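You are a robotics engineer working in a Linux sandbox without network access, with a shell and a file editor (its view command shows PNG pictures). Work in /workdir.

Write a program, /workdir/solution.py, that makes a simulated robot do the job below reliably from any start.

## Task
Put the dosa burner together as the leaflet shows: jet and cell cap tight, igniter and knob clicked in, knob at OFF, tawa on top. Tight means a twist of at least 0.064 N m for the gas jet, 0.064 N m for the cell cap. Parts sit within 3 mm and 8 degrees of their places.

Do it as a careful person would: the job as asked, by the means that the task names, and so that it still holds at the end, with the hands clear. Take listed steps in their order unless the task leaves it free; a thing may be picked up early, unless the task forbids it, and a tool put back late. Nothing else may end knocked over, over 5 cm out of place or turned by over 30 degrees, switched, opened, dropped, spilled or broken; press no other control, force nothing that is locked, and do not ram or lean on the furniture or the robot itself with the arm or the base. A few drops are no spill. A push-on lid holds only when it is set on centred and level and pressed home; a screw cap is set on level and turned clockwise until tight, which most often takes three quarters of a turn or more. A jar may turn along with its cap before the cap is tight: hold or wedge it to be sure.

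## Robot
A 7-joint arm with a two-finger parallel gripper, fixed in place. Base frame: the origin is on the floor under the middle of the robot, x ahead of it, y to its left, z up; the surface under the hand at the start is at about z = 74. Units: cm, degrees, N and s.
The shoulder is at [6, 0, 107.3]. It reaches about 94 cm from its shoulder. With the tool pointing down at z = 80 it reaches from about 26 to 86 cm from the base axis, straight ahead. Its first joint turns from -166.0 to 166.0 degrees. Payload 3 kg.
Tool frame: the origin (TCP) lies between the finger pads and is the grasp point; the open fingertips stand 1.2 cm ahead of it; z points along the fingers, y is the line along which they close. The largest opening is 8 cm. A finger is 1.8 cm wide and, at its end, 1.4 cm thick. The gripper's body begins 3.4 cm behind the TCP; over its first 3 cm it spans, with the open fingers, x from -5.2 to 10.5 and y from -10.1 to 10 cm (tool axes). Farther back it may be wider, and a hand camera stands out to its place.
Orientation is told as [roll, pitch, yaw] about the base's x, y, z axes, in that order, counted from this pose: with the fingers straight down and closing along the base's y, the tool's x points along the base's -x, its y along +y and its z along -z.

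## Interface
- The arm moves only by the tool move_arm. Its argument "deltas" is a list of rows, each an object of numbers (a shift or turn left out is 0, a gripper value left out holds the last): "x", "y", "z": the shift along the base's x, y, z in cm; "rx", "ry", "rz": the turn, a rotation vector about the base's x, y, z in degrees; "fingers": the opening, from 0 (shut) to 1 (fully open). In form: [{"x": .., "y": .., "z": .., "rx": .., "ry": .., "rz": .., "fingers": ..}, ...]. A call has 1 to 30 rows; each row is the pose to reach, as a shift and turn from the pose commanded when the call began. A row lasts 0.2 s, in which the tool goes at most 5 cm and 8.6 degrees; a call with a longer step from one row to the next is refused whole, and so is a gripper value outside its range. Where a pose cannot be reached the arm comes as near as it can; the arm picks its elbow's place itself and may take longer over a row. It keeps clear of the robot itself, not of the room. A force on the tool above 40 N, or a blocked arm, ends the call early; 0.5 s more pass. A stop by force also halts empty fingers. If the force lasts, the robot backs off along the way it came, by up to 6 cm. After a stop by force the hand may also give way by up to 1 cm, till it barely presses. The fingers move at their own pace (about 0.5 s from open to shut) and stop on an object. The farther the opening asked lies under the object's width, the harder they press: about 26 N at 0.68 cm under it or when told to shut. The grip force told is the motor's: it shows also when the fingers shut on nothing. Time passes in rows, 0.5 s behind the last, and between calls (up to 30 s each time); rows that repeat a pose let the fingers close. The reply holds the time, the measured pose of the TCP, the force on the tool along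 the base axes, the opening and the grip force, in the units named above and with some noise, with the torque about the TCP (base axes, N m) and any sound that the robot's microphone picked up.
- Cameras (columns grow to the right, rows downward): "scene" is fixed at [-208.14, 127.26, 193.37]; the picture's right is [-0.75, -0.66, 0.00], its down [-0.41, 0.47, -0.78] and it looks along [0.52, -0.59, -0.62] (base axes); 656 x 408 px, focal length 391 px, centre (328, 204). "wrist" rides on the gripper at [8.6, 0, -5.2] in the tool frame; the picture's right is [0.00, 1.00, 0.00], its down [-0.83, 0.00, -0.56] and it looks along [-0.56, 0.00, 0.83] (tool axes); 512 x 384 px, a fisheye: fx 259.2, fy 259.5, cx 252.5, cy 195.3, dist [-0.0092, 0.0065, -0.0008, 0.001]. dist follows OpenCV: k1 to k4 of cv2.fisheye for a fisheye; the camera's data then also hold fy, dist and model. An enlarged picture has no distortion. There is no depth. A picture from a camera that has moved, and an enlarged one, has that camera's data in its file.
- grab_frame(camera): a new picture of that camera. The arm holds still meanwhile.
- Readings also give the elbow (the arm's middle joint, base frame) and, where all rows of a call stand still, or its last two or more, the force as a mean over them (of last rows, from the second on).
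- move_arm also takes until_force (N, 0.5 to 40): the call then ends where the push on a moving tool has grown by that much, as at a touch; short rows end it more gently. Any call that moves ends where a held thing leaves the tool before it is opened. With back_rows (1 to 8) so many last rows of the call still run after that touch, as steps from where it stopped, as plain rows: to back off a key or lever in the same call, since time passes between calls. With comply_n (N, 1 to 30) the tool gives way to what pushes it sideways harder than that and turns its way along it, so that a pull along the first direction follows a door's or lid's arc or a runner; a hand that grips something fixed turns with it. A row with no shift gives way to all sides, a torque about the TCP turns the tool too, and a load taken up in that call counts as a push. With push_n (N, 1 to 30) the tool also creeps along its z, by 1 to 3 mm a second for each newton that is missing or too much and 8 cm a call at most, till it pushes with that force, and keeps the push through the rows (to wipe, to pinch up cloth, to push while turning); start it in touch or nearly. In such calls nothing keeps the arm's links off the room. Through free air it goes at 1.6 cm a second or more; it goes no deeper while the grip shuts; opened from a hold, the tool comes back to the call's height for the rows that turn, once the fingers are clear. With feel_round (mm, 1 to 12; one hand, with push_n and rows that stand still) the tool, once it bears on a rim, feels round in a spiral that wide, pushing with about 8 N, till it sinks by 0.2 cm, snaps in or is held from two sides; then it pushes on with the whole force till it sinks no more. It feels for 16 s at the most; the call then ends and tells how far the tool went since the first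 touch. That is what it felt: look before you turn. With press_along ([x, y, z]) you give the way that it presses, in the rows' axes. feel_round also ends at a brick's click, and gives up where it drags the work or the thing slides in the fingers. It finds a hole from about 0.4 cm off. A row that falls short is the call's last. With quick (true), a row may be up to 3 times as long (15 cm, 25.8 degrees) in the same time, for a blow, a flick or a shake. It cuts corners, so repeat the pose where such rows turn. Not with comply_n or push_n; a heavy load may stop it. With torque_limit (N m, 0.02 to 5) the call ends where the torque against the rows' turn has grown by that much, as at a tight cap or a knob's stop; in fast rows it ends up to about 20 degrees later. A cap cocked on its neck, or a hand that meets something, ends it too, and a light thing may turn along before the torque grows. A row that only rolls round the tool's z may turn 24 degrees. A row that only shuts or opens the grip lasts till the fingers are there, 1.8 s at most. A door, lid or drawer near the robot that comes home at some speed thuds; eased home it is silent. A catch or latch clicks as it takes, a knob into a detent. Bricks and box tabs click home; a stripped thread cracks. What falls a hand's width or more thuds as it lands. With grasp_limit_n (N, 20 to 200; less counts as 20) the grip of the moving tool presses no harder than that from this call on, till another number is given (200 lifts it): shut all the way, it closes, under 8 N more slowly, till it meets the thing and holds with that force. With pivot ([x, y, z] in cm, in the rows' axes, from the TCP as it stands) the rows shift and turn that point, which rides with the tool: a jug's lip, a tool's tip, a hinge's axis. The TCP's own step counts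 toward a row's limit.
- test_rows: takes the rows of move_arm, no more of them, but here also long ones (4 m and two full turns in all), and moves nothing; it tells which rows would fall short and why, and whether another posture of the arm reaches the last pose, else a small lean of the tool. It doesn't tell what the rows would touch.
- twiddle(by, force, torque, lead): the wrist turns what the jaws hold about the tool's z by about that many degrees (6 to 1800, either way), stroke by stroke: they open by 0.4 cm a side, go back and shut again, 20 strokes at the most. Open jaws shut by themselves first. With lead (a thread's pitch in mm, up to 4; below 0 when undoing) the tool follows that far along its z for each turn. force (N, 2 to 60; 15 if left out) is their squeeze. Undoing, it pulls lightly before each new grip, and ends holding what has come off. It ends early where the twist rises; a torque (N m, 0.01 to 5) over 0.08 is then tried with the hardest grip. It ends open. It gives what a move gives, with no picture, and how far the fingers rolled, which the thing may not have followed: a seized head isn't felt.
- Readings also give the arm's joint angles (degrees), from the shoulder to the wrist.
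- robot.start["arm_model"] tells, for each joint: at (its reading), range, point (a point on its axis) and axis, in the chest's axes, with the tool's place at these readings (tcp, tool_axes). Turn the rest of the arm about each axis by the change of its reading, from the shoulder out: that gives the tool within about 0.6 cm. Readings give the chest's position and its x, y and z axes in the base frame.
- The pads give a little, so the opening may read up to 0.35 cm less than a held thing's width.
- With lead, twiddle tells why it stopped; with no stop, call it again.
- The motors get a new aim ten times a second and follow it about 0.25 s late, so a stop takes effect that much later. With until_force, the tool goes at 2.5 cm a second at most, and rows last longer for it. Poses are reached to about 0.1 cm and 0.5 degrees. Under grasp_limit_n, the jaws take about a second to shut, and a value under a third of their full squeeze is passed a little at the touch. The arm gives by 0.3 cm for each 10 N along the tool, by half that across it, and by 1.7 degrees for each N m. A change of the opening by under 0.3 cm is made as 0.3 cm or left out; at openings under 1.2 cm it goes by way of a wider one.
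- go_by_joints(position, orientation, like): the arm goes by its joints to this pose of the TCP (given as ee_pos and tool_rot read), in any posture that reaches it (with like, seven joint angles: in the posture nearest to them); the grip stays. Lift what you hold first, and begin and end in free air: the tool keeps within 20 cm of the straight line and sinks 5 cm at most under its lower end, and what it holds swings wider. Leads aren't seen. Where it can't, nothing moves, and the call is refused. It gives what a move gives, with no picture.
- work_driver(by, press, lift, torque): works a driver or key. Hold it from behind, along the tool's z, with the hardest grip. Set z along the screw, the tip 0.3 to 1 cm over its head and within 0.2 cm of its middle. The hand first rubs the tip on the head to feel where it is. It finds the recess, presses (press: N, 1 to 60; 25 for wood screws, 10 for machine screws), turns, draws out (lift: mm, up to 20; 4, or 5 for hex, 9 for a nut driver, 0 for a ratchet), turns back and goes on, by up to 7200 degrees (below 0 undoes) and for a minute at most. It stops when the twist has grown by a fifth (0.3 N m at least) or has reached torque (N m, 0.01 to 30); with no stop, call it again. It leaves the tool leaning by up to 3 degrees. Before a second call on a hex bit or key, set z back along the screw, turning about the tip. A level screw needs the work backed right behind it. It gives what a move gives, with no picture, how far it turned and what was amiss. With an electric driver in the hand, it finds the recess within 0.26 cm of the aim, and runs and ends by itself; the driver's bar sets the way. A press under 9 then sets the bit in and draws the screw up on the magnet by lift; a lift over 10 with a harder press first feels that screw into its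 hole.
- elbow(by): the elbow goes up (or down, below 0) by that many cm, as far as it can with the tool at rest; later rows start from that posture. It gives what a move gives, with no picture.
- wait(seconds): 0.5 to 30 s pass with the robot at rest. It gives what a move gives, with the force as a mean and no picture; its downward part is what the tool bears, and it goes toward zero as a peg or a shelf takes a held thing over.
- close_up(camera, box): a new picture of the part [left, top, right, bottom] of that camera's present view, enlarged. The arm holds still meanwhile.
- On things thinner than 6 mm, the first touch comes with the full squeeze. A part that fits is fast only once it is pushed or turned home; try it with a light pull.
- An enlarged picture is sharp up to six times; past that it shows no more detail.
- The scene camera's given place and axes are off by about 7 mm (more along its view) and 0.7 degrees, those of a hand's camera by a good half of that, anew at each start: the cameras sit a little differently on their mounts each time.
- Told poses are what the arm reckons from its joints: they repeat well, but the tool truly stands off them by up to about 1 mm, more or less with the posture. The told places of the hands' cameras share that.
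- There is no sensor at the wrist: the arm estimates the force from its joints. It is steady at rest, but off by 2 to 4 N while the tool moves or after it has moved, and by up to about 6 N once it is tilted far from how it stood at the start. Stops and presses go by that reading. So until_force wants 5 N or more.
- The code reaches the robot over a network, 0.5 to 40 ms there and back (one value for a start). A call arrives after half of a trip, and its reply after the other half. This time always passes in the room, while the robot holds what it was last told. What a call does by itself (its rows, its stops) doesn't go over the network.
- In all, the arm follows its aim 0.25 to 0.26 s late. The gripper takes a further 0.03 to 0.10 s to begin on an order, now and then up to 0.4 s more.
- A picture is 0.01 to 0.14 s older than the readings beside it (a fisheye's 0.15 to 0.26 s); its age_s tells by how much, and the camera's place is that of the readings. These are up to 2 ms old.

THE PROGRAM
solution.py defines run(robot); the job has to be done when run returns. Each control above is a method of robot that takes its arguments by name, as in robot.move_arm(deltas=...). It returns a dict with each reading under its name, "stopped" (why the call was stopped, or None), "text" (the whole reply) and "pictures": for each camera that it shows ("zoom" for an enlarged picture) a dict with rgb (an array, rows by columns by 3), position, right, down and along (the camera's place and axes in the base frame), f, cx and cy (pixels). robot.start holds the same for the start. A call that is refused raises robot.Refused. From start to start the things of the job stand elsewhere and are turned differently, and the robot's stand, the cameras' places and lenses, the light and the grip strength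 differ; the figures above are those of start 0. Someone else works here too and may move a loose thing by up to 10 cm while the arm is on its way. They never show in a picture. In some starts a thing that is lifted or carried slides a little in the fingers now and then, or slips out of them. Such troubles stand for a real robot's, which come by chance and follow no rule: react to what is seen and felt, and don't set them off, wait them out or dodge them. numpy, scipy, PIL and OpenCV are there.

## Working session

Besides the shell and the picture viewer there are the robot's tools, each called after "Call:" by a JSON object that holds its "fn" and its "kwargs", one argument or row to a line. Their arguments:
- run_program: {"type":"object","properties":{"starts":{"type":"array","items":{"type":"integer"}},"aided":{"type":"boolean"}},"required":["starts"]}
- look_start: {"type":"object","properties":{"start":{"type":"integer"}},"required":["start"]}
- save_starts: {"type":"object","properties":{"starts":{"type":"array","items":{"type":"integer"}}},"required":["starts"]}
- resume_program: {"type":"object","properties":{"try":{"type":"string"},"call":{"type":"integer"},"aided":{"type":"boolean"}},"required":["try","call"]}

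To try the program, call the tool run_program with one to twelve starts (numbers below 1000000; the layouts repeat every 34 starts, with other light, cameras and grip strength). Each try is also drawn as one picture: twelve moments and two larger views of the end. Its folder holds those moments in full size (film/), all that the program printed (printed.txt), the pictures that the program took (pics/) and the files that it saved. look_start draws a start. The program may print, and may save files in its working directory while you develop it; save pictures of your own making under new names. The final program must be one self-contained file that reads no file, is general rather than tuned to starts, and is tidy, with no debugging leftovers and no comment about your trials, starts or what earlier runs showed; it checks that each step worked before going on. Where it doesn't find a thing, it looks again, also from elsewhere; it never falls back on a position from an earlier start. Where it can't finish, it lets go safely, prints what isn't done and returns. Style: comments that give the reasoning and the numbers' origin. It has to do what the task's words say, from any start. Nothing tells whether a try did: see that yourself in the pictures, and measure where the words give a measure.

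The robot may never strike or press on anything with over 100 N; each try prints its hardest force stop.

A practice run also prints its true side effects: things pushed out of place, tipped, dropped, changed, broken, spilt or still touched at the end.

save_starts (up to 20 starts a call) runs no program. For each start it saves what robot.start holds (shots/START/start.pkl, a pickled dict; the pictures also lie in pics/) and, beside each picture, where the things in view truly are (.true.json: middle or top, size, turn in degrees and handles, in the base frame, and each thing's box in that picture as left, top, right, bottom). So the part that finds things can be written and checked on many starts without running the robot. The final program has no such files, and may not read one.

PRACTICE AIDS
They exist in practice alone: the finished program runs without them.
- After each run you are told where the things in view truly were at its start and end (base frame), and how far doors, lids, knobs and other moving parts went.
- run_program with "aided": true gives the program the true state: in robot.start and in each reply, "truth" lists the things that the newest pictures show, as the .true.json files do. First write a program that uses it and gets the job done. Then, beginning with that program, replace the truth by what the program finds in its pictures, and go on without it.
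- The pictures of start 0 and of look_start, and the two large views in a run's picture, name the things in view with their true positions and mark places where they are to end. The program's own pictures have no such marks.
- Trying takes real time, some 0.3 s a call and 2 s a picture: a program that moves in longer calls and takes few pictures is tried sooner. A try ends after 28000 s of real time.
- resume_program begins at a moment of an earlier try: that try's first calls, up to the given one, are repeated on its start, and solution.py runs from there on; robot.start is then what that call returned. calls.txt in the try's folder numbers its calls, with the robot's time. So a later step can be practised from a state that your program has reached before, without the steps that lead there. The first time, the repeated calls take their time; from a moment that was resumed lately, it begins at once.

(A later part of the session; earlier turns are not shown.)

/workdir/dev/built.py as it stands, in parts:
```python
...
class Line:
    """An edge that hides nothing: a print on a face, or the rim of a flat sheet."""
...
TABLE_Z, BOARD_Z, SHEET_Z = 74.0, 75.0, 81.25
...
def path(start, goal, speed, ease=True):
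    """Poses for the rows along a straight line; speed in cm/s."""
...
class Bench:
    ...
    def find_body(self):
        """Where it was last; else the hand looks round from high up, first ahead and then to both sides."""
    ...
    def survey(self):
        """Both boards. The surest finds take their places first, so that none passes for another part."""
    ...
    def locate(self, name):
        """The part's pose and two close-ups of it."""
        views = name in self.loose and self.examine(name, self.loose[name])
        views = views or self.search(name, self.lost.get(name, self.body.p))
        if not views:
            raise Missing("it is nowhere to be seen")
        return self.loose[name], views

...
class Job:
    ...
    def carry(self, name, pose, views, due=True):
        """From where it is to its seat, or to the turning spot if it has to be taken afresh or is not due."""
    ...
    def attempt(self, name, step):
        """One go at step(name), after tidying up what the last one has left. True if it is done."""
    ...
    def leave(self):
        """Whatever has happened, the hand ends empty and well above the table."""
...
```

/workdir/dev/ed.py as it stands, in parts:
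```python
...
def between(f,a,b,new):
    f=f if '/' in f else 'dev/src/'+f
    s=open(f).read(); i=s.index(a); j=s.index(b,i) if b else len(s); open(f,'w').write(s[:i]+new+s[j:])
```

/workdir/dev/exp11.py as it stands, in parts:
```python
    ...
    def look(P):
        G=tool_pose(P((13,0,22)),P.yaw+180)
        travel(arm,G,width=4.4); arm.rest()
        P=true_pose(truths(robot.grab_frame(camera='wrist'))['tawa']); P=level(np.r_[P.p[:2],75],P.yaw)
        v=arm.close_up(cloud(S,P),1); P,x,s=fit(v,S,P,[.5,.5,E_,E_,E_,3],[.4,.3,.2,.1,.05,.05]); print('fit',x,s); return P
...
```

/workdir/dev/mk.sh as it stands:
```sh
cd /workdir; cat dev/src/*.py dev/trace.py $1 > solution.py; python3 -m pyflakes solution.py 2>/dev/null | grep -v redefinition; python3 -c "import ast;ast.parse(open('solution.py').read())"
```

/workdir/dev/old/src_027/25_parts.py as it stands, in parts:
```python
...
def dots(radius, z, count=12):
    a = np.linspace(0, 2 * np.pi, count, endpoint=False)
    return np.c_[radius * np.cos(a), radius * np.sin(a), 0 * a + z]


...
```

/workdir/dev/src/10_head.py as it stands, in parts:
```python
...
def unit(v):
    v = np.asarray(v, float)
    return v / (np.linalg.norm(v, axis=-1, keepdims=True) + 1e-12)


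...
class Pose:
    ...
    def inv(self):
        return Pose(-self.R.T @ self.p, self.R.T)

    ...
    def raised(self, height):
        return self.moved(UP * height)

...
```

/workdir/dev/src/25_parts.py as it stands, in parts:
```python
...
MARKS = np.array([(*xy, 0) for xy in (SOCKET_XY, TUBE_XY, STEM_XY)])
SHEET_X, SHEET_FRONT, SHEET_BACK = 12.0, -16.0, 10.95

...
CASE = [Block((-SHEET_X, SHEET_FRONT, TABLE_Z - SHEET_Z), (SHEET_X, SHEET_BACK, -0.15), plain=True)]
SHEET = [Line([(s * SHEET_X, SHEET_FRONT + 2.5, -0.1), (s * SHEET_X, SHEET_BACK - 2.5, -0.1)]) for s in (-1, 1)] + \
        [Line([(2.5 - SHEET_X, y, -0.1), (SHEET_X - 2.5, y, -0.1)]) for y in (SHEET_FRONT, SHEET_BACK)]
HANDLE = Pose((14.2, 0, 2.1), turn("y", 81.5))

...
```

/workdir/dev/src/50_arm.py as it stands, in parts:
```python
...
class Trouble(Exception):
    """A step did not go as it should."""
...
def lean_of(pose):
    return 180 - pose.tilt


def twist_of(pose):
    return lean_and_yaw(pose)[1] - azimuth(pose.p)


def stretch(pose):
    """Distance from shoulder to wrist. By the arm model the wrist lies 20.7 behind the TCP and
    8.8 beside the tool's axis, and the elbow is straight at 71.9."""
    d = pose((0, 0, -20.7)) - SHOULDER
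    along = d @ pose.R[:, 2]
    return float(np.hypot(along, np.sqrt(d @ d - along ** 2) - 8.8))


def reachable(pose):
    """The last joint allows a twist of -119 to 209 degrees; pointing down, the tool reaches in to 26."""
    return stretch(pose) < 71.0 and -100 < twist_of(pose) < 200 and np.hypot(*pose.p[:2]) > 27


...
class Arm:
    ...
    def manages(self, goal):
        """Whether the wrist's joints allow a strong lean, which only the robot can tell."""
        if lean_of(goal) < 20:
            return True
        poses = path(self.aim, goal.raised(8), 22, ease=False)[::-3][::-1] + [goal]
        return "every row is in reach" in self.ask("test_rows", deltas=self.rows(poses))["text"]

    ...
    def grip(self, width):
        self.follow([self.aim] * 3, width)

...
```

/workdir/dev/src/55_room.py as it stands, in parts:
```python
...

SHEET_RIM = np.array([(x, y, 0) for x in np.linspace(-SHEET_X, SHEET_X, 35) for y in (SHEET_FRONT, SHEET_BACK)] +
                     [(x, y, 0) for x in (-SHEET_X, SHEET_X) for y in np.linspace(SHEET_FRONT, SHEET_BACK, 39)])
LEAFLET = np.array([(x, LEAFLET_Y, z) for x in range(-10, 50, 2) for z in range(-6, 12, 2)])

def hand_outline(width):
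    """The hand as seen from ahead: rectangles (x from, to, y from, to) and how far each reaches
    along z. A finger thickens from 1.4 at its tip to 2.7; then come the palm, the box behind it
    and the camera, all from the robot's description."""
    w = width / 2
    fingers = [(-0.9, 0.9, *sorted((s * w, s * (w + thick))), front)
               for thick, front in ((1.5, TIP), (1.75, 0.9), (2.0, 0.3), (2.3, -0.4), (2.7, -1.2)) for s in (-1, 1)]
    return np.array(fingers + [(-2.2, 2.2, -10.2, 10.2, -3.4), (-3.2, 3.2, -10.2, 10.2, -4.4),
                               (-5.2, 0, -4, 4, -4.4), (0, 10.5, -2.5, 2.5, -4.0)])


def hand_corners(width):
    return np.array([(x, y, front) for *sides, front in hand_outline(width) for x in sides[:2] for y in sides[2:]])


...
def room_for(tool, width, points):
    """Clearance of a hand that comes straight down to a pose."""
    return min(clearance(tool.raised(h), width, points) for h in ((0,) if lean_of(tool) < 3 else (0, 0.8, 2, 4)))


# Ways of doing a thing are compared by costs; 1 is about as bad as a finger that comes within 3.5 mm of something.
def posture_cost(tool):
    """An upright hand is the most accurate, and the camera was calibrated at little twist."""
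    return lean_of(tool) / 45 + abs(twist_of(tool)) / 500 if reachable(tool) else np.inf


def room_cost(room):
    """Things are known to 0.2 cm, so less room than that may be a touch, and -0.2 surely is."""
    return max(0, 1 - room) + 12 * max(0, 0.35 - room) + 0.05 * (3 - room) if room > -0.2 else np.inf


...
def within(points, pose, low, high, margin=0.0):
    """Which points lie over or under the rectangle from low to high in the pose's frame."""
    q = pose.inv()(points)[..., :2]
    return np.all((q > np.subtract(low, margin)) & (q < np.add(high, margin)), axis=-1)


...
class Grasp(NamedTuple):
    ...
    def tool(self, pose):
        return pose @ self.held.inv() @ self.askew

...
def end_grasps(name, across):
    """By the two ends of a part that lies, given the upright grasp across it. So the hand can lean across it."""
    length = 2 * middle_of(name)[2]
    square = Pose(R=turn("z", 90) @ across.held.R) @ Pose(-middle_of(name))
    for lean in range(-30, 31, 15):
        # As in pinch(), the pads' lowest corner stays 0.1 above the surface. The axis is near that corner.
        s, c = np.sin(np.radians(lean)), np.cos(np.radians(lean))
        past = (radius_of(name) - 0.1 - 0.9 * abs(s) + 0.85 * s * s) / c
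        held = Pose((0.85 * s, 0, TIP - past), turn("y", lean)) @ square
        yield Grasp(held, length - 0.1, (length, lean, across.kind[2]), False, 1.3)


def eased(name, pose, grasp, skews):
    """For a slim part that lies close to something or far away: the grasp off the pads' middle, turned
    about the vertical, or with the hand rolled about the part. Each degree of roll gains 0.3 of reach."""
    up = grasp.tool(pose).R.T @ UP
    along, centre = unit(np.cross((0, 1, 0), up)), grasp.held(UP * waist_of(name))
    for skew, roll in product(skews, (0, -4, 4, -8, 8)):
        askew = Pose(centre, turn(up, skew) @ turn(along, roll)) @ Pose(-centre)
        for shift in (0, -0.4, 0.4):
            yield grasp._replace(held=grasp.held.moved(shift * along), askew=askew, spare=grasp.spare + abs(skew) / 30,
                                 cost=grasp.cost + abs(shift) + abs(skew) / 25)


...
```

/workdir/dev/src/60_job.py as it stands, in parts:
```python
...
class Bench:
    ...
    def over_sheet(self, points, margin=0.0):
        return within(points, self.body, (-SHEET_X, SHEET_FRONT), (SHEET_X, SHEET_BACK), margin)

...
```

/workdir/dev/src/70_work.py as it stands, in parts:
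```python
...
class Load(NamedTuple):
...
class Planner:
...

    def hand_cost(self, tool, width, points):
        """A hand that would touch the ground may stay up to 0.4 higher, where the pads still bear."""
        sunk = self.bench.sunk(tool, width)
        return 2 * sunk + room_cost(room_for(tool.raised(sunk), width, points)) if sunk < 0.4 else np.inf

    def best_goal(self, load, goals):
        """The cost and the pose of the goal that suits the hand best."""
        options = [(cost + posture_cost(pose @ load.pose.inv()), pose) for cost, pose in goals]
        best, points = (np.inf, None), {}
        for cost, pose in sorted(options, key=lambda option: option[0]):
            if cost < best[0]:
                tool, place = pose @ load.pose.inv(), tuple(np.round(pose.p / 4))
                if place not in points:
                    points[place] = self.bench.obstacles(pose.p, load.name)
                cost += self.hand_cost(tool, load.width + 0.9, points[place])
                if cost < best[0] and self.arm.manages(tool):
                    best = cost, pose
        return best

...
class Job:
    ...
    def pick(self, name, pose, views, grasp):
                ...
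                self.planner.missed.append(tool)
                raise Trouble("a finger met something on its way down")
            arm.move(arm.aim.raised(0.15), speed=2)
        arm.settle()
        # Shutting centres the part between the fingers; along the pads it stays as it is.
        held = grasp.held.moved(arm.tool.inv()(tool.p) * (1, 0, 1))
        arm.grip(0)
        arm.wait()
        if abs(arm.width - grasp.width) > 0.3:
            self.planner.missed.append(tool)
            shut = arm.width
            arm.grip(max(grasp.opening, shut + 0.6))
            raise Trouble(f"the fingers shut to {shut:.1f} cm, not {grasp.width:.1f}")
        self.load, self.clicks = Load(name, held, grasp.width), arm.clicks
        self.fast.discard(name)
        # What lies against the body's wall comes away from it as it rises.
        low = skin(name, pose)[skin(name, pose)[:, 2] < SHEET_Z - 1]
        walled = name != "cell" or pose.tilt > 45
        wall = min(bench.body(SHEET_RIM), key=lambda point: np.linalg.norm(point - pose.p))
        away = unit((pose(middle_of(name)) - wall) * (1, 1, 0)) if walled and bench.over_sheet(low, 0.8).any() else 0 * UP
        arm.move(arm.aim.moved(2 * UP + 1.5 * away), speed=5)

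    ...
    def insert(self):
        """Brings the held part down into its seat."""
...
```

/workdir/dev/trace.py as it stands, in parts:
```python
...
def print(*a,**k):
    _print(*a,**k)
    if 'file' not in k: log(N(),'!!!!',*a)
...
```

Call:
{"fn": "run_program", "kwargs": {
  "starts": [16]
}}

```text
start 16: the program ran to its end; ended at 330 s after 213 calls; force stops 1, the hardest at 40 N; side effects: none; picture: runs/034_start16/film.png
truly, at the start (base frame, cm): steel burner body middle [60.4, 44.5, 78.7], turned -44.0 degrees; drip pan middle [23.2, 62.6, 75.7], turned 25.0 degrees; burner cup middle [48.8, 59.1, 76.3], turned -45.0 degrees; flame ring middle [42.7, 53.0, 75.8], turned -45.0 degrees; burner top middle [34.6, 48.3, 75.7], turned 117.0 degrees; round pan stand middle [43.3, 75.1, 78.0], turned -45.0 degrees; black iron tawa middle [82.3, 23.2, 77.4], turned -134.0 degrees; gas jet middle [43.6, 61.0, 75.7], turned -45.0 degrees; spark igniter middle [56.3, 62.4, 75.6], turned -62.0 degrees; cell cap middle [67.1, 19.1, 75.9], turned -44.0 degrees; parts board middle [40.3, 65.1, 75.1], turned -45.0 degrees
truly, at the end (base frame, cm): steel burner body middle [60.4, 44.6, 78.7], turned -44.0 degrees; drip pan middle [23.2, 62.6, 75.7], turned 25.0 degrees; burner cup middle [48.8, 59.1, 76.3], turned -45.0 degrees; flame ring middle [42.7, 53.0, 75.8], turned -45.0 degrees; burner top middle [34.6, 48.3, 75.7], turned 117.0 degrees; round pan stand middle [43.3, 75.1, 78.0], turned -45.0 degrees; igniter cell middle [84.1, 11.4, 77.5], turned -44.0 degrees; black iron tawa middle [82.3, 23.2, 77.4], turned -134.0 degrees; gas jet middle [43.6, 61.0, 75.7], turned -45.0 degrees; spark igniter middle [56.3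, 62.4, 75.6], turned -62.0 degrees; gas knob middle [78.4, 6.6, 76.2], turned -44.0 degrees; cell cap middle [67.1, 19.1, 75.9], turned -44.0 degrees
```

```bash
cd /workdir && cut -c1-150 runs/034_start16/trace.txt
```

```text
31 body True (array([61.37, 45.56, 81.25]), -44.4) [-0.31  0.34  0.16  0.68  0.04  0.8 ] [-0.07  0.01]
box d=1.4 at [  0.01 -17.43] behind TCP 3.45
box d=1.8 at [  0.02 -17.79] behind TCP 3.62
box d=2.2 at [  0.03 -18.25] behind TCP 4.51
box d=2.6 at [  0.04 -18.59] behind TCP 4.51
box d=3.0 at [ -0.02 -18.95] behind TCP 4.51
box d=3.4 at [  0.02 -19.31] behind TCP 4.51
box d=4.0 at [ -0.  -19.9] behind TCP 4.53
box d=4.6 at [ -0.01 -20.55] behind TCP 4.53
box d=5.0 at [ -0.   -20.98] behind TCP 4.49
box d=5.5 at [  0.02 -21.49] behind TCP free
corner d=0.4 at [ 12.25 -16.29] behind TCP 3.42
corner d=0.8 at [ 12.57 -16.58] behind TCP 3.84
corner d=1.2 at [ 12.81 -16.8 ] behind TCP 4.54
corner d=1.6 at [ 13.08 -17.16] behind TCP 4.53
corner d=2.0 at [ 13.45 -17.39] behind TCP 4.53
corner d=2.4 at [ 13.73 -17.63] behind TCP 4.49
box beside x=0 at [ 12.08 -19.51] behind TCP 4.53
box beside x=1 at [ 13.02 -19.56] behind TCP 4.54
box beside x=2 at [ 14.04 -19.6 ] behind TCP free
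box beside x=3 at [ 15.03 -19.58] behind TCP free
box beside x=4 at [ 15.99 -19.63] behind TCP free
camera d=2.2 at [ -0.02 -18.2 ] behind TCP 4.99
camera d=2.6 at [ -0.05 -18.55] behind TCP 5.02
camera d=3.0 at [  0.01 -18.95] behind TCP 5.04
camera d=3.6 at [  0.02 -19.58] behind TCP 4.91
camera d=4.5 at [  0.03 -20.52] behind TCP 4.98
camera d=6 at [ -0.01 -21.98] behind TCP 4.92
camera d=8 at [  0.08 -24.02] behind TCP 5.01
camera d=10 at [ -0. -26.] behind TCP free
212 body True (array([61.39, 45.55, 81.25]), -44.4) [-0.31  0.34  0.16  0.68  0.04  0.8 ] [-0.07  0.01]
real 193.01768970489502 cpu 3.661012075
```

```bash
cd /workdir && python3 - <<'E'
import sys; sys.path.insert(0,'dev'); from ed import *
f='55_room.py'
between(f,"SHEET_RIM = ","LEAFLET = ",'''SHEET_CORE = np.array([(-SHEET_X, SHEET_FRONT), (SHEET_X, SHEET_BACK)]) + [[CORNER], [-CORNER]]


def off_sheet(points):
    """From the sheet without its rounded margin to each point; both in the body's frame."""
    return points[..., :2] - np.clip(points[..., :2], *SHEET_CORE)


def sheet_rim():
    outside = dots(21, 0, 240) + (0, SHEET_CORE[:, 1].mean(), 0)
    square = np.clip(outside, (-SHEET_X, SHEET_FRONT, 0), (SHEET_X, SHEET_BACK, 0))
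    off = off_sheet(square)
    return square + np.c_[CORNER * unit(off) - off, np.zeros(len(off))]


SHEET_RIM = sheet_rim()
''')
between(f,"    along z. A finger thickens","    w = width / 2",'''    along z. A finger thickens from 1.4 at its tip to 2.7; then come the palm in two steps, the block
    behind it and the camera. The spans are the robot's description, the depths are measured by touch."""
''')
between(f,"    return np.array(fingers + [","def hand_corners",'''    return np.array(fingers + [(-2.0, 2.0, -10.2, 10.2, -3.4), (-3.2, 3.2, -10.2, 10.2, -4.8),
                               (-5.2, 0, -2.3, 2.3, -4.45), (0, 10.5, -2.5, 2.5, -4.8)])


''')
sub('25_parts.py',"SHEET_X, SHEET_FRONT, SHEET_BACK = 12.0, -16.0, 10.95","SHEET_X, SHEET_FRONT, SHEET_BACK, CORNER = 12.0, -16.0, 10.95, 2.5       # the last is a radius")
between('25_parts.py',"SHEET = [Line","HANDLE =",'''SHEET = [Line([(x, SHEET_FRONT + CORNER, -0.1), (x, SHEET_BACK - CORNER, -0.1)]) for x in (-SHEET_X, SHEET_X)] + \\
        [Line([(CORNER - SHEET_X, y, -0.1), (SHEET_X - CORNER, y, -0.1)]) for y in (SHEET_FRONT, SHEET_BACK)]
''')
sub('60_job.py',"        return within(points, self.body, (-SHEET_X, SHEET_FRONT), (SHEET_X, SHEET_BACK), margin)","        return np.linalg.norm(off_sheet(self.body.inv()(points)), axis=-1) < CORNER + margin")
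between('70_work.py',"    def hand_cost","    def best_goal",'''    def hand_cost(self, tool, width, points):
        """A hand that would touch the ground may stay higher; the pads bear well up to 0.2 and barely at 0.4."""
        sunk = self.bench.sunk(tool, width)
        if sunk > 0.42:
            return np.inf
        return 2 * sunk + 16 * max(0, sunk - 0.2) + room_cost(room_for(tool.raised(sunk), width, points))

''')
sub('55_room.py',"(0, -4, 4, -8, 8)","(0, -3, 3, -5, 5, -8, 8)")
sub('55_room.py',"for lean in range(-30, 31, 15):","for lean in (0, -6, 6, -15, 15, -30, 30):")
E
python3 - <<'E'
import sys; sys.path.insert(0,'/workdir/dev'); from lib import *
d=np.linalg.norm(np.diff(SHEET_RIM,axis=0),axis=1); print(d.min(),d.max(),SHEET_RIM.min(0),SHEET_RIM.max(0))
E
python3 dev/t32.py | head -10; python3 dev/t28.py 033_start{9,16,51,6,33,36,44,49,53,57,60} | cut -c1-170
```

```text
0.0 0.5497159144653393 [-12. -16.   0.] [12.   10.95  0.  ]
9 [-15.101  12.372  -5.673] r 80.34 upright stretch 72.28
   stretch 71.1 room 0.25 body 0.25 kind 3.4 (-6, 0) cost 2.2 askew [5. 0. 1.] open 4.1 twist 75 lean 8 sunk 0.34
   stretch 71.1 room 0.04 body 0.04 kind 3.4 (6, 180) cost 2.2 askew [-5.  0.  1.] open 4.1 twist -105 lean 8 sunk 0.34
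   stretch 71.1 room 0.26 body 0.26 kind 3.4 (-6, 0) cost 1.7 askew [5. 0. 1.] open 4.7 twist 75 lean 8 sunk 0.36
   stretch 71.1 room 0.07 body 0.07 kind 3.4 (6, 180) cost 1.7 askew [-5.  0.  1.] open 4.7 twist -105 lean 8 sunk 0.36
   stretch 71.2 room 0.39 body 0.39 kind 3.4 (-6, 0) cost 1.8 askew [5. 0. 1.] open 4.1 twist 74 lean 8 sunk 0.34
   stretch 71.2 room 0.08 body 0.08 kind 3.4 (6, 180) cost 1.8 askew [-5.  0.  1.] open 4.1 twist -106 lean 8 sunk 0.34
   stretch 71.2 room 0.41 body 0.41 kind 3.4 (-6, 0) cost 1.3 askew [5. 0. 1.] open 4.7 twist 74 lean 8 sunk 0.36
   stretch 71.2 room 0.11 body 0.11 kind 3.4 (6, 180) cost 1.3 askew [-5.  0.  1.] open 4.7 twist -106 lean 8 sunk 0.36
   stretch 71.3 room 0.43 body 0.43 kind 3.4 (-6, 0) cost 2.2 askew [5. 0. 1.] open 4.1 twist 74 lean 8 sunk 0.34
033_start9 [-15.17  10.67  -5.67] tilt 90.0 yaw -92.3 stand [-34.42   8.18  -6.46] tilt 0.0 yaw 90.5 holder None dist 82.06463957047559
    the hand cannot get at it
033_start16 [-13.75   8.13  -5.67] tilt 90.0 yaw -14.6 stand [-33.52   8.5   -6.27] tilt 0.0 yaw 90.4 holder None dist 83.63971465966708
   grasp (1.08, 75, 180) cost 1.36 askew [ -9.   1. -22.] twist -86 lean 15 stretch 70.9 open 3.3 room 0.10 sunk 0.19 False None 1.4s
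033_start51 [-19.01  12.18  -5.67] tilt 90.0 yaw 161.9 stand [-35.09   5.77  -6.29] tilt 0.0 yaw 94.8 holder None dist 84.82235548000153
   grasp (1.08, 105, 180) cost 1.41 askew [ 11.  -1. -22.] twist 87 lean 16 stretch 71.0 open 2.7 room 0.86 sunk 0.27 False None 0.8s
033_start6 [-23.52  12.78  -5.67] tilt 90.0 yaw -74.6 stand [-35.92   9.97  -6.37] tilt 0.0 yaw 90.4 holder None dist 84.74925379951954
   grasp (1.08, 105, 0) cost 1.36 askew [ -6.  -0. -23.] twist 25 lean 15 stretch 70.9 open 3.3 room 0.51 sunk 0.02 False None 1.7s
033_start33 [-22.95   9.41  -5.67] tilt 90.0 yaw -107.2 stand [-34.27   8.86  -6.34] tilt 0.0 yaw 90.4 holder None dist 83.45807880088704
   grasp (1.08, 105, 180) cost 0.88 askew [  8.  -1. -10.] twist 154 lean 16 stretch 65.9 open 2.9 room -0.06 sunk 0.28 False stand 2.0s
   move stand [-34.27   8.86  -6.25] tilt 0.0 yaw 90.4 -> [-38.32   4.17  -6.25] tilt 0.0 yaw 75.4 4.37 0.34 0.1s
   grasp (1.08, 90, 180) cost 0.40 askew [0. 0. 0.] twist 143 lean 0 stretch 70.8 open 2.5 room 0.43 sunk 0.02 False None 1.5s
033_start36 [-23.65   9.69  -5.67] tilt 90.0 yaw -142.6 stand [-35.21  10.86  -6.31] tilt 0.0 yaw 81.1 holder None dist 78.47488218831123
   grasp (1.08, 75, 180) cost 0.48 askew [ 3. -0. 12.] twist 92 lean 15 stretch 68.9 open 2.9 room 1.48 sunk 0.02 False None 5.9s
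033_start44 [-21.76  15.31  -5.67] tilt 90.0 yaw 137.5 stand [-35.45   9.52  -6.45] tilt 0.0 yaw 84.9 holder None dist 85.10904973701008
   grasp (1.08, 75, 180) cost 0.96 askew [ 6.  0. 23.] twist 11 lean 15 stretch 67.6 open 3.3 room 0.90 sunk 0.02 False None 1.4s
033_start49 [-25.09  13.57  -5.67] tilt 90.0 yaw -137.2 stand [-37.08  10.48  -6.36] tilt 0.0 yaw 83.0 holder None dist 83.57673744861637
   grasp (np.float64(3.4), 15, 0) cost 1.30 askew [0. 0. 0.] twist 30 lean 15 stretch 69.3 open 4.7 room 0.99 sunk 0.02 False None 2.5s
033_start53 [-20.7   10.43  -5.67] tilt 90.0 yaw 33.2 stand [-33.97   6.56  -6.28] tilt 0.0 yaw 89.4 holder None dist 84.03215714585363
   grasp (1.08, 90, 0) cost 0.40 askew [3. 0. 0.] twist 109 lean 3 stretch 71.0 open 2.5 room 0.36 sunk 0.17 False None 2.7s
033_start57 [-15.02  11.62  -5.67] tilt 90.0 yaw 71.1 stand [-33.82   7.91  -6.23] tilt 0.0 yaw 81.4 holder None dist 78.25918235030177
   grasp (np.float64(3.4), -15, 180) cost 1.30 askew [0. 0. 0.] twist 68 lean 15 stretch 66.6 open 4.7 room 1.15 sunk 0.02 False None 1.9s
033_start60 [-16.11  18.67  -5.67] tilt 90.0 yaw 103.5 stand [-33.78  13.7   -6.38] tilt 0.0 yaw 87.5 holder None dist 82.0965509127689
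   grasp (1.08, 90, 180) cost 0.48 askew [-0.  0. 12.] twist -12 lean 0 stretch 69.1 open 2.9 room 0.92 sunk 0.02 False None 1.8s
```

```bash
cd /workdir && python3 - <<'E'
import sys; sys.path.insert(0,'dev'); from ed import *
sub('50_arm.py',"stretch(pose) < 71.0 and","stretch(pose) < 71.7 and")
sub('50_arm.py','''        """Whether the wrist's joints allow a strong lean, which only the robot can tell."""
        if lean_of(goal) < 20:''','''        """Whether the joints allow a strong lean or the last centimetre of reach, which only the robot can tell."""
        if lean_of(goal) < 20 and stretch(goal) < 70.9:''')
between('55_room.py',"def posture_cost","def room_cost",'''def posture_cost(tool):
    """An upright hand on a bent arm is the most accurate, and the camera was calibrated at little twist."""
    if not reachable(tool):
        return np.inf
    return lean_of(tool) / 45 + abs(twist_of(tool)) / 500 + 1.5 * max(0, stretch(tool) - 70.8)


''')
between('70_work.py',"        if abs(arm.width - grasp.width) > 0.3:","        self.fast.discard(name)",'''        # Only a grasp that leads into the seat has to be exact; the others are followed by a fresh look.
        if abs(arm.width - grasp.width) > (0.3 if grasp.seats else 0.2 + 0.2 * grasp.width):
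            self.planner.missed.append(tool)
            shut = arm.width
            arm.grip(max(grasp.opening, shut + 0.6))
            raise Trouble(f"the fingers shut to {shut:.1f} cm, not {grasp.width:.1f}")
        self.load, self.clicks = Load(name, held, arm.width), arm.clicks
''')
E
python3 dev/t28.py 033_start{9,16,51,6,33,53} | cut -c1-170; bash dev/mk.sh
```

```text
033_start9 [-15.17  10.67  -5.67] tilt 90.0 yaw -92.3 stand [-34.42   8.18  -6.46] tilt 0.0 yaw 90.5 holder None dist 82.06463957047559
   grasp (np.float64(3.4), -6, 0) cost 1.30 askew [5. 0. 1.] twist 74 lean 8 stretch 71.2 open 4.7 room 0.05 sunk 0.36 False None 1.0s
033_start16 [-13.75   8.13  -5.67] tilt 90.0 yaw -14.6 stand [-33.52   8.5   -6.27] tilt 0.0 yaw 90.4 holder None dist 83.63971465966708
   grasp (1.08, 75, 180) cost 0.96 askew [ -9.   1. -22.] twist -87 lean 15 stretch 71.1 open 3.3 room 0.23 sunk 0.19 False None 1.7s
033_start51 [-19.01  12.18  -5.67] tilt 90.0 yaw 161.9 stand [-35.09   5.77  -6.29] tilt 0.0 yaw 94.8 holder None dist 84.82235548000153
   grasp (1.08, 105, 180) cost 0.96 askew [  9.  -1. -22.] twist 87 lean 15 stretch 71.6 open 3.3 room 1.20 sunk 0.19 False None 1.0s
033_start6 [-23.52  12.78  -5.67] tilt 90.0 yaw -74.6 stand [-35.92   9.97  -6.37] tilt 0.0 yaw 90.4 holder None dist 84.74925379951954
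   grasp (1.08, 105, 180) cost 0.48 askew [  6.  -0. -11.] twist 192 lean 15 stretch 71.2 open 2.9 room 0.46 sunk 0.18 False None 2.0s
033_start33 [-22.95   9.41  -5.67] tilt 90.0 yaw -107.2 stand [-34.27   8.86  -6.34] tilt 0.0 yaw 90.4 holder None dist 83.45807880088704
   grasp (np.float64(3.4), 0, 0) cost 1.70 askew [0. 0. 0.] twist 53 lean 0 stretch 71.3 open 4.7 room 0.21 sunk 0.02 False stand 1.9s
   move stand [-34.27   8.86  -6.25] tilt 0.0 yaw 90.4 -> [-38.32   4.17  -6.25] tilt 0.0 yaw 75.4 4.37 0.34 0.1s
   grasp (1.08, 90, 180) cost 0.40 askew [0. 0. 0.] twist 143 lean 0 stretch 70.8 open 2.5 room 0.43 sunk 0.02 False None 1.4s
033_start53 [-20.7   10.43  -5.67] tilt 90.0 yaw 33.2 stand [-33.97   6.56  -6.28] tilt 0.0 yaw 89.4 holder None dist 84.03215714585363
   grasp (1.08, 90, 0) cost 0.00 askew [3. 0. 0.] twist 110 lean 3 stretch 71.1 open 2.5 room 0.45 sunk 0.17 False None 2.7s
```

```bash
cd /workdir && python3 - <<'E'
import sys; sys.path.insert(0,'dev'); from ed import *
sub('55_room.py',"(0, -6, 6, -15, 15, -30, 30)","(0, -5, 5, -9, 9, -15, 15, -30, 30)")
E
python3 dev/t28.py 033_start9 | cut -c1-170
cat > dev/x_ign.py <<'E'
def _run(robot):
    job=Job(robot); b=job.bench; b.find_body(); b.survey()
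    def step(name):
        pose,views=b.locate(name)
        if pose.p[2]>SHEET_Z-1: return True
        job.carry(name,pose,views,due=False)
    for _ in range(5):
        if job.attempt('igniter',step): break
    job.leave()
E
bash dev/mk.sh dev/x_ign.py
```

```text
033_start9 [-15.17  10.67  -5.67] tilt 90.0 yaw -92.3 stand [-34.42   8.18  -6.46] tilt 0.0 yaw 90.5 holder None dist 82.06463957047559
   grasp (np.float64(3.4), -5, 0) cost 1.30 askew [5. 0. 0.] twist 74 lean 7 stretch 71.1 open 4.7 room -0.03 sunk 0.36 False None 1.1s
```

Call:
{"fn": "run_program", "kwargs": {
  "starts": [9,43,16,51],
  "aided": true
}}

```text
start 9: the program ran to its end; ended at 118 s after 81 calls; force stops 0; side effects: none; picture: runs/035_start9/film.png
truly, at the start (base frame, cm): steel burner body middle [50.0, 47.3, 78.7], turned -46.0 degrees; drip pan middle [18.5, 65.6, 75.7], turned -45.0 degrees; burner cup middle [39.5, 63.6, 76.3], turned -174.0 degrees; flame ring middle [32.1, 56.6, 75.8], turned -45.0 degrees; burner top middle [27.9, 48.4, 75.7], turned 120.0 degrees; round pan stand middle [32.7, 78.6, 78.0], turned -45.0 degrees; igniter cell middle [72.8, 17.5, 77.5], turned -47.0 degrees; black iron tawa middle [71.4, 29.2, 77.4], turned -137.0 degrees; gas knob middle [66.8, 12.8, 76.2], turned -47.0 degrees; cell cap middle [56.1, 25.8, 75.9], turned -47.0 degrees
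truly, at the end (base frame, cm): steel burner body middle [50.0, 47.3, 78.7], turned -46.0 degrees; drip pan middle [18.5, 65.6, 75.7], turned -45.0 degrees; burner cup middle [39.5, 63.6, 76.3], turned -174.0 degrees; flame ring middle [32.1, 56.6, 75.8], turned -45.0 degrees; burner top middle [27.9, 48.4, 75.7], turned 120.0 degrees; round pan stand middle [32.7, 78.6, 78.0], turned -45.0 degrees; igniter cell middle [72.8, 17.5, 77.5], turned -47.0 degrees; black iron tawa middle [71.4, 29.2, 77.4], turned -137.0 degrees; gas jet middle [29.2, 61.4, 75.7], turned 125.0 degrees; spark igniter middle [41.9, 39.6, 81.8], turned 157.0 degrees; gas knob middle [66.8, 12.8, 76.2], turned -47.0 degrees; cell cap middle [56.1, 25.8, 75.9], turned -47.0 degrees; parts board middle [29.7, 68.6, 75.1], turned -45.0 degrees

start 43: the program ran to its end; ended at 121 s after 79 calls; force stops 0; side effects: none; picture: runs/035_start43/film.png
truly, at the start (base frame, cm): steel burner body middle [50.0, 47.3, 78.7], turned -46.0 degrees; drip pan middle [18.5, 65.6, 75.7], turned -45.0 degrees; burner cup middle [39.5, 63.6, 76.3], turned -174.0 degrees; flame ring middle [32.1, 56.6, 75.8], turned -45.0 degrees; burner top middle [27.9, 48.4, 75.7], turned 120.0 degrees; round pan stand middle [32.7, 78.6, 78.0], turned -45.0 degrees; igniter cell middle [72.8, 17.5, 77.5], turned -47.0 degrees; black iron tawa middle [71.4, 29.2, 77.4], turned -137.0 degrees; gas jet middle [29.2, 61.4, 75.7], turned 125.0 degrees; spark igniter middle [49.3, 67.8, 75.6], turned -136.0 degrees; gas knob middle [66.8, 12.8, 76.2], turned -47.0 degrees; cell cap middle [56.1, 25.8, 75.9], turned -47.0 degrees; parts board middle [29.7, 68.6, 75.1], turned -45.0 degrees
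truly, at the end (base frame, cm): steel burner body middle [50.0, 47.3, 78.7], turned -46.0 degrees; drip pan middle [18.5, 65.6, 75.7], turned -45.0 degrees; burner cup middle [39.5, 63.6, 76.3], turned -174.0 degrees; flame ring middle [32.1, 56.6, 75.8], turned -45.0 degrees; burner top middle [27.9, 48.4, 75.7], turned 120.0 degrees; round pan stand middle [32.7, 78.6, 78.0], turned -45.0 degrees; igniter cell middle [72.8, 17.5, 77.5], turned -47.0 degrees; black iron tawa middle [71.4, 29.2, 77.4], turned -137.0 degrees; gas jet middle [29.2, 61.5, 75.7], turned 125.0 degrees; spark igniter middle [42.2, 39.5, 81.8], turned 149.0 degrees; gas knob middle [66.8, 12.8, 76.2], turned -47.0 degrees; cell cap middle [56.1, 25.8, 75.9], turned -47.0 degrees; parts board middle [29.7, 68.6, 75.1], turned -45.0 degrees

start 16: the program ran to its end; ended at 109 s after 87 calls; force stops 0; side effects: none; picture: runs/035_start16/film.png
truly, at the start (base frame, cm): steel burner body middle [60.4, 44.5, 78.7], turned -44.0 degrees; drip pan middle [23.2, 62.6, 75.7], turned 25.0 degrees; burner cup middle [48.8, 59.1, 76.3], turned -45.0 degrees; flame ring middle [42.7, 53.0, 75.8], turned -45.0 degrees; burner top middle [34.6, 48.3, 75.7], turned 117.0 degrees; round pan stand middle [43.3, 75.1, 78.0], turned -45.0 degrees; black iron tawa middle [82.3, 23.2, 77.4], turned -134.0 degrees; gas jet middle [43.6, 61.0, 75.7], turned -45.0 degrees; spark igniter middle [56.3, 62.4, 75.6], turned -62.0 degrees; cell cap middle [67.1, 19.1, 75.9], turned -44.0 degrees; parts board middle [40.3, 65.1, 75.1], turned -45.0 degrees
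truly, at the end (base frame, cm): steel burner body middle [60.4, 44.5, 78.7], turned -44.0 degrees; drip pan middle [23.2, 62.6, 75.7], turned 25.0 degrees; burner cup middle [48.8, 59.1, 76.3], turned -45.0 degrees; flame ring middle [42.7, 53.0, 75.8], turned -45.0 degrees; burner top middle [34.6, 48.3, 75.7], turned 117.0 degrees; round pan stand middle [43.3, 75.1, 78.0], turned -45.0 degrees; igniter cell middle [84.1, 11.4, 77.5], turned -44.0 degrees; black iron tawa middle [82.3, 23.2, 77.4], turned -134.0 degrees; gas jet middle [43.6, 61.0, 75.7], turned -45.0 degrees; spark igniter middle [52.7, 37.2, 81.8], turned 144.0 degrees; gas knob middle [78.4, 6.6, 76.2], turned -44.0 degrees; cell cap middle [67.1, 19.1, 75.9], turned -44.0 degrees; parts board middle [40.3, 65.1, 75.1], turned -45.0 degrees

start 51: the program ran to its end; ended at 109 s after 90 calls; force stops 0; side effects: none; picture: runs/035_start51/film.png
truly, at the start (base frame, cm): steel burner body middle [58.4, 41.1, 78.7], turned -47.0 degrees; drip pan middle [21.3, 57.4, 75.7], turned -58.0 degrees; burner cup middle [45.7, 55.9, 76.3], turned -43.0 degrees; flame ring middle [39.8, 49.6, 75.8], turned -43.0 degrees; burner top middle [32.1, 40.9, 75.7], turned 105.0 degrees; round pan stand middle [39.6, 71.6, 78.0], turned -43.0 degrees; igniter cell middle [81.0, 8.2, 77.5], turned -48.0 degrees; black iron tawa middle [80.0, 20.0, 77.4], turned -138.0 degrees; gas jet middle [34.7, 52.8, 75.7], turned 111.0 degrees; spark igniter middle [56.0, 62.7, 75.6], turned 118.0 degrees; gas knob middle [74.9, 3.8, 76.2], turned -48.0 degrees; cell cap middle [64.5, 17.0, 75.9], turned -48.0 degrees
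truly, at the end (base frame, cm): steel burner body middle [58.4, 41.1, 78.7], turned -47.0 degrees; drip pan middle [21.3, 57.4, 75.7], turned -58.0 degrees; burner cup middle [45.7, 55.9, 76.3], turned -43.0 degrees; flame ring middle [39.8, 49.6, 75.8], turned -43.0 degrees; burner top middle [32.1, 40.9, 75.7], turned 105.0 degrees; round pan stand middle [39.6, 71.6, 78.0], turned -43.0 degrees; igniter cell middle [81.0, 8.2, 77.5], turned -48.0 degrees; black iron tawa middle [80.0, 20.0, 77.4], turned -138.0 degrees; gas jet middle [34.7, 52.8, 75.7], turned 111.0 degrees; spark igniter middle [50.5, 33.6, 81.8], turned -37.0 degrees; gas knob middle [74.9, 3.8, 76.2], turned -48.0 degrees; cell cap middle [64.5, 17.0, 75.9], turned -48.0 degrees; parts board middle [37.0, 61.5, 75.1], turned -43.0 degrees
```

```bash
cd /workdir && for s in 9 43 16 51; do echo == $s; sed -n '3,$p' runs/035_start$s/trace.txt | grep -v "^real\|holder" | cut -c1-165; n=$(grep -m1 look2 runs/035_start$s/trace.txt | cut -d' ' -f1); sed -n "$((n+2)),$((n+7))p" runs/035_start$s/log.txt | sed -E 's/.*ee_pos: (\[[^]]*\]).*contact_force: (\[[^]]*\]).*width: ([0-9.]+).*/   \1 \2 \3/' | tr '\n' ' '; echo; done
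```

```text
== 9
      43 go_by_joints [20.2, -35.9, 43.9, 135.1, 25.2, 73.7, -21.7] -> [70.5, -24.4, 1.7, 136.0, 0.9, 68.3, -0.5]
51 exam igniter [-15.23  10.75  -5.7 ] tilt 89.3 yaw -92.3 m 0.55 w 6.4 T [-15.2  12.5  -6.2] 90 -90 twist 3 cpu 4 
      grasp 3.4 (-5, 0) askew [5. 0. 0.] twist 74 lean 7 open 4.7 cost 1.3 room -0.01 sunk 0.36 SPOT cpu 1
58 look2 igniter [ 0.02  0.01 -0.04] m 0.51
69   lower True [ -0.69 -10.66   0.72] tilt 90.2 yaw 111.5 twist -72 lean 0
80 exam igniter [ -0.8  -10.98   0.57] tilt 90.4 yaw 113.1 m 0.60 w 6.1 T [ -0.2 -12.5  -0.2] 90 -157 twist 3 cpu 0 
   [49.3, 67.61, 76.68] [-0.5, 2.0, 1.7] 4.7    [49.31, 67.62, 76.71] [-0.5, 2.0, 1.7] 4.7    [49.3, 67.62, 76.7] [-0.5, 2.0, 1.7] 4.7    [49.28, 67.7, 76.78] [0.0, 0.4, 3.0] 2.69    [49.29, 67.71, 76.78] [0.3, 0.7, 3.0] 2.69    [49.3, 67.69, 78.67] [-0.6, 1.1, -0.7] 2.69 
== 43
49 exam igniter [-15.22  10.67  -5.6 ] tilt 89.7 yaw -92.3 m 0.45 w 5.5 T [-15.2  12.4  -6.2] 90 -90 twist 2 cpu 4 
      grasp 3.4 (-5, 0) askew [5. 0. 0.] twist 74 lean 7 open 4.7 cost 1.3 room -0.02 sunk 0.36 SPOT cpu 1
56 look2 igniter [0.07 0.   0.  ] m 0.34
67   lower True [ -0.56 -10.77   0.76] tilt 90.1 yaw 111.5 twist -72 lean 0
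78 exam igniter [ -0.33 -10.8    0.57] tilt 90.3 yaw 105.1 m 0.54 w 5.5 T [  0.1 -12.5  -0.2] 90 -165 twist 3 cpu 0 
   [49.27, 67.74, 76.66] [0.0, -1.0, -1.2] 4.71    [49.28, 67.75, 76.7] [0.0, -1.1, -1.0] 4.71    [49.25, 67.64, 76.67] [0.6, -0.7, -1.1] 4.71    [49.26, 67.62, 76.72] [0.9, -2.0, 2.3] 2.7    [49.25, 67.62, 76.72] [1.0, -2.3, 2.6] 2.7    [49.23, 67.66, 78.68] [0.8, -0.8, -0.7] 2.7 
== 16
45 exam igniter [-13.75   8.09  -5.47] tilt 90.5 yaw -14.6 m 0.71 w 7.2 T [-15.4   8.5  -6.2] 90 -18 twist 3 cpu 1 
      grasp 1.1 (75, 180) askew [ -9.   1. -22.] twist -87 lean 15 open 3.3 cost 1.0 room 0.23 sunk 0.19 SPOT cpu 2
64 look2 igniter [0.11 0.04 0.02] m 0.65
75   lower True [ -0.2  -10.68   0.49] tilt 89.8 yaw 98.3 twist 16 lean 15
86 exam igniter [ -0.61 -10.33   0.65] tilt 90.1 yaw 98.7 m 0.54 w 5.5 T [ -0.3 -12.   -0.2] 90 -172 twist 3 cpu 0 
   [56.04, 62.67, 76.6] [-0.8, 1.3, 1.7] 3.29    [56.04, 62.66, 76.6] [-0.4, 2.1, 2.0] 3.29    [56.11, 62.54, 76.64] [-1.4, 0.5, 0.9] 3.29    [56.11, 62.55, 76.64] [-1.5, 0.8, 1.1] 1.04    [56.11, 62.55, 76.65] [-1.4, 0.8, 1.1] 1.04    [56.07, 62.59, 78.65] [-1.6, 0.6, 0.2] 1.04 
== 51
48 exam igniter [-19.    12.22  -5.61] tilt 90.7 yaw 161.8 m 0.72 w 7.3 T [-17.3  11.6  -6.2] 90 165 twist 2 cpu 1 
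      grasp 1.1 (105, 180) askew [  9.  -1. -22.] twist 87 lean 15 open 3.3 cost 1.0 room 1.08 sunk 0.19 SPOT cpu 1
67 look2 igniter [ 0.1   0.01 -0.  ] m 0.68
78   lower True [ -0.29 -10.57   0.47] tilt 90.1 yaw 99.9 twist 16 lean 15
89 exam igniter [ -0.24 -10.66   0.56] tilt 90.3 yaw 99.5 m 0.62 w 6.5 T [  0.  -12.4  -0.2] 90 10 twist 3 cpu 0 
   [55.79, 62.84, 76.69] [0.0, 1.3, 0.5] 3.27    [55.8, 62.83, 76.72] [0.1, 1.3, 0.5] 3.27    [55.88, 62.83, 76.62] [0.1, 1.4, 0.6] 3.27    [55.87, 62.83, 76.61] [0.0, 1.4, 0.6] 1.06    [55.87, 62.83, 76.61] [0.1, 1.4, 0.6] 1.06    [55.88, 62.86, 78.58] [0.6, -0.1, -0.4] 1.06 
```

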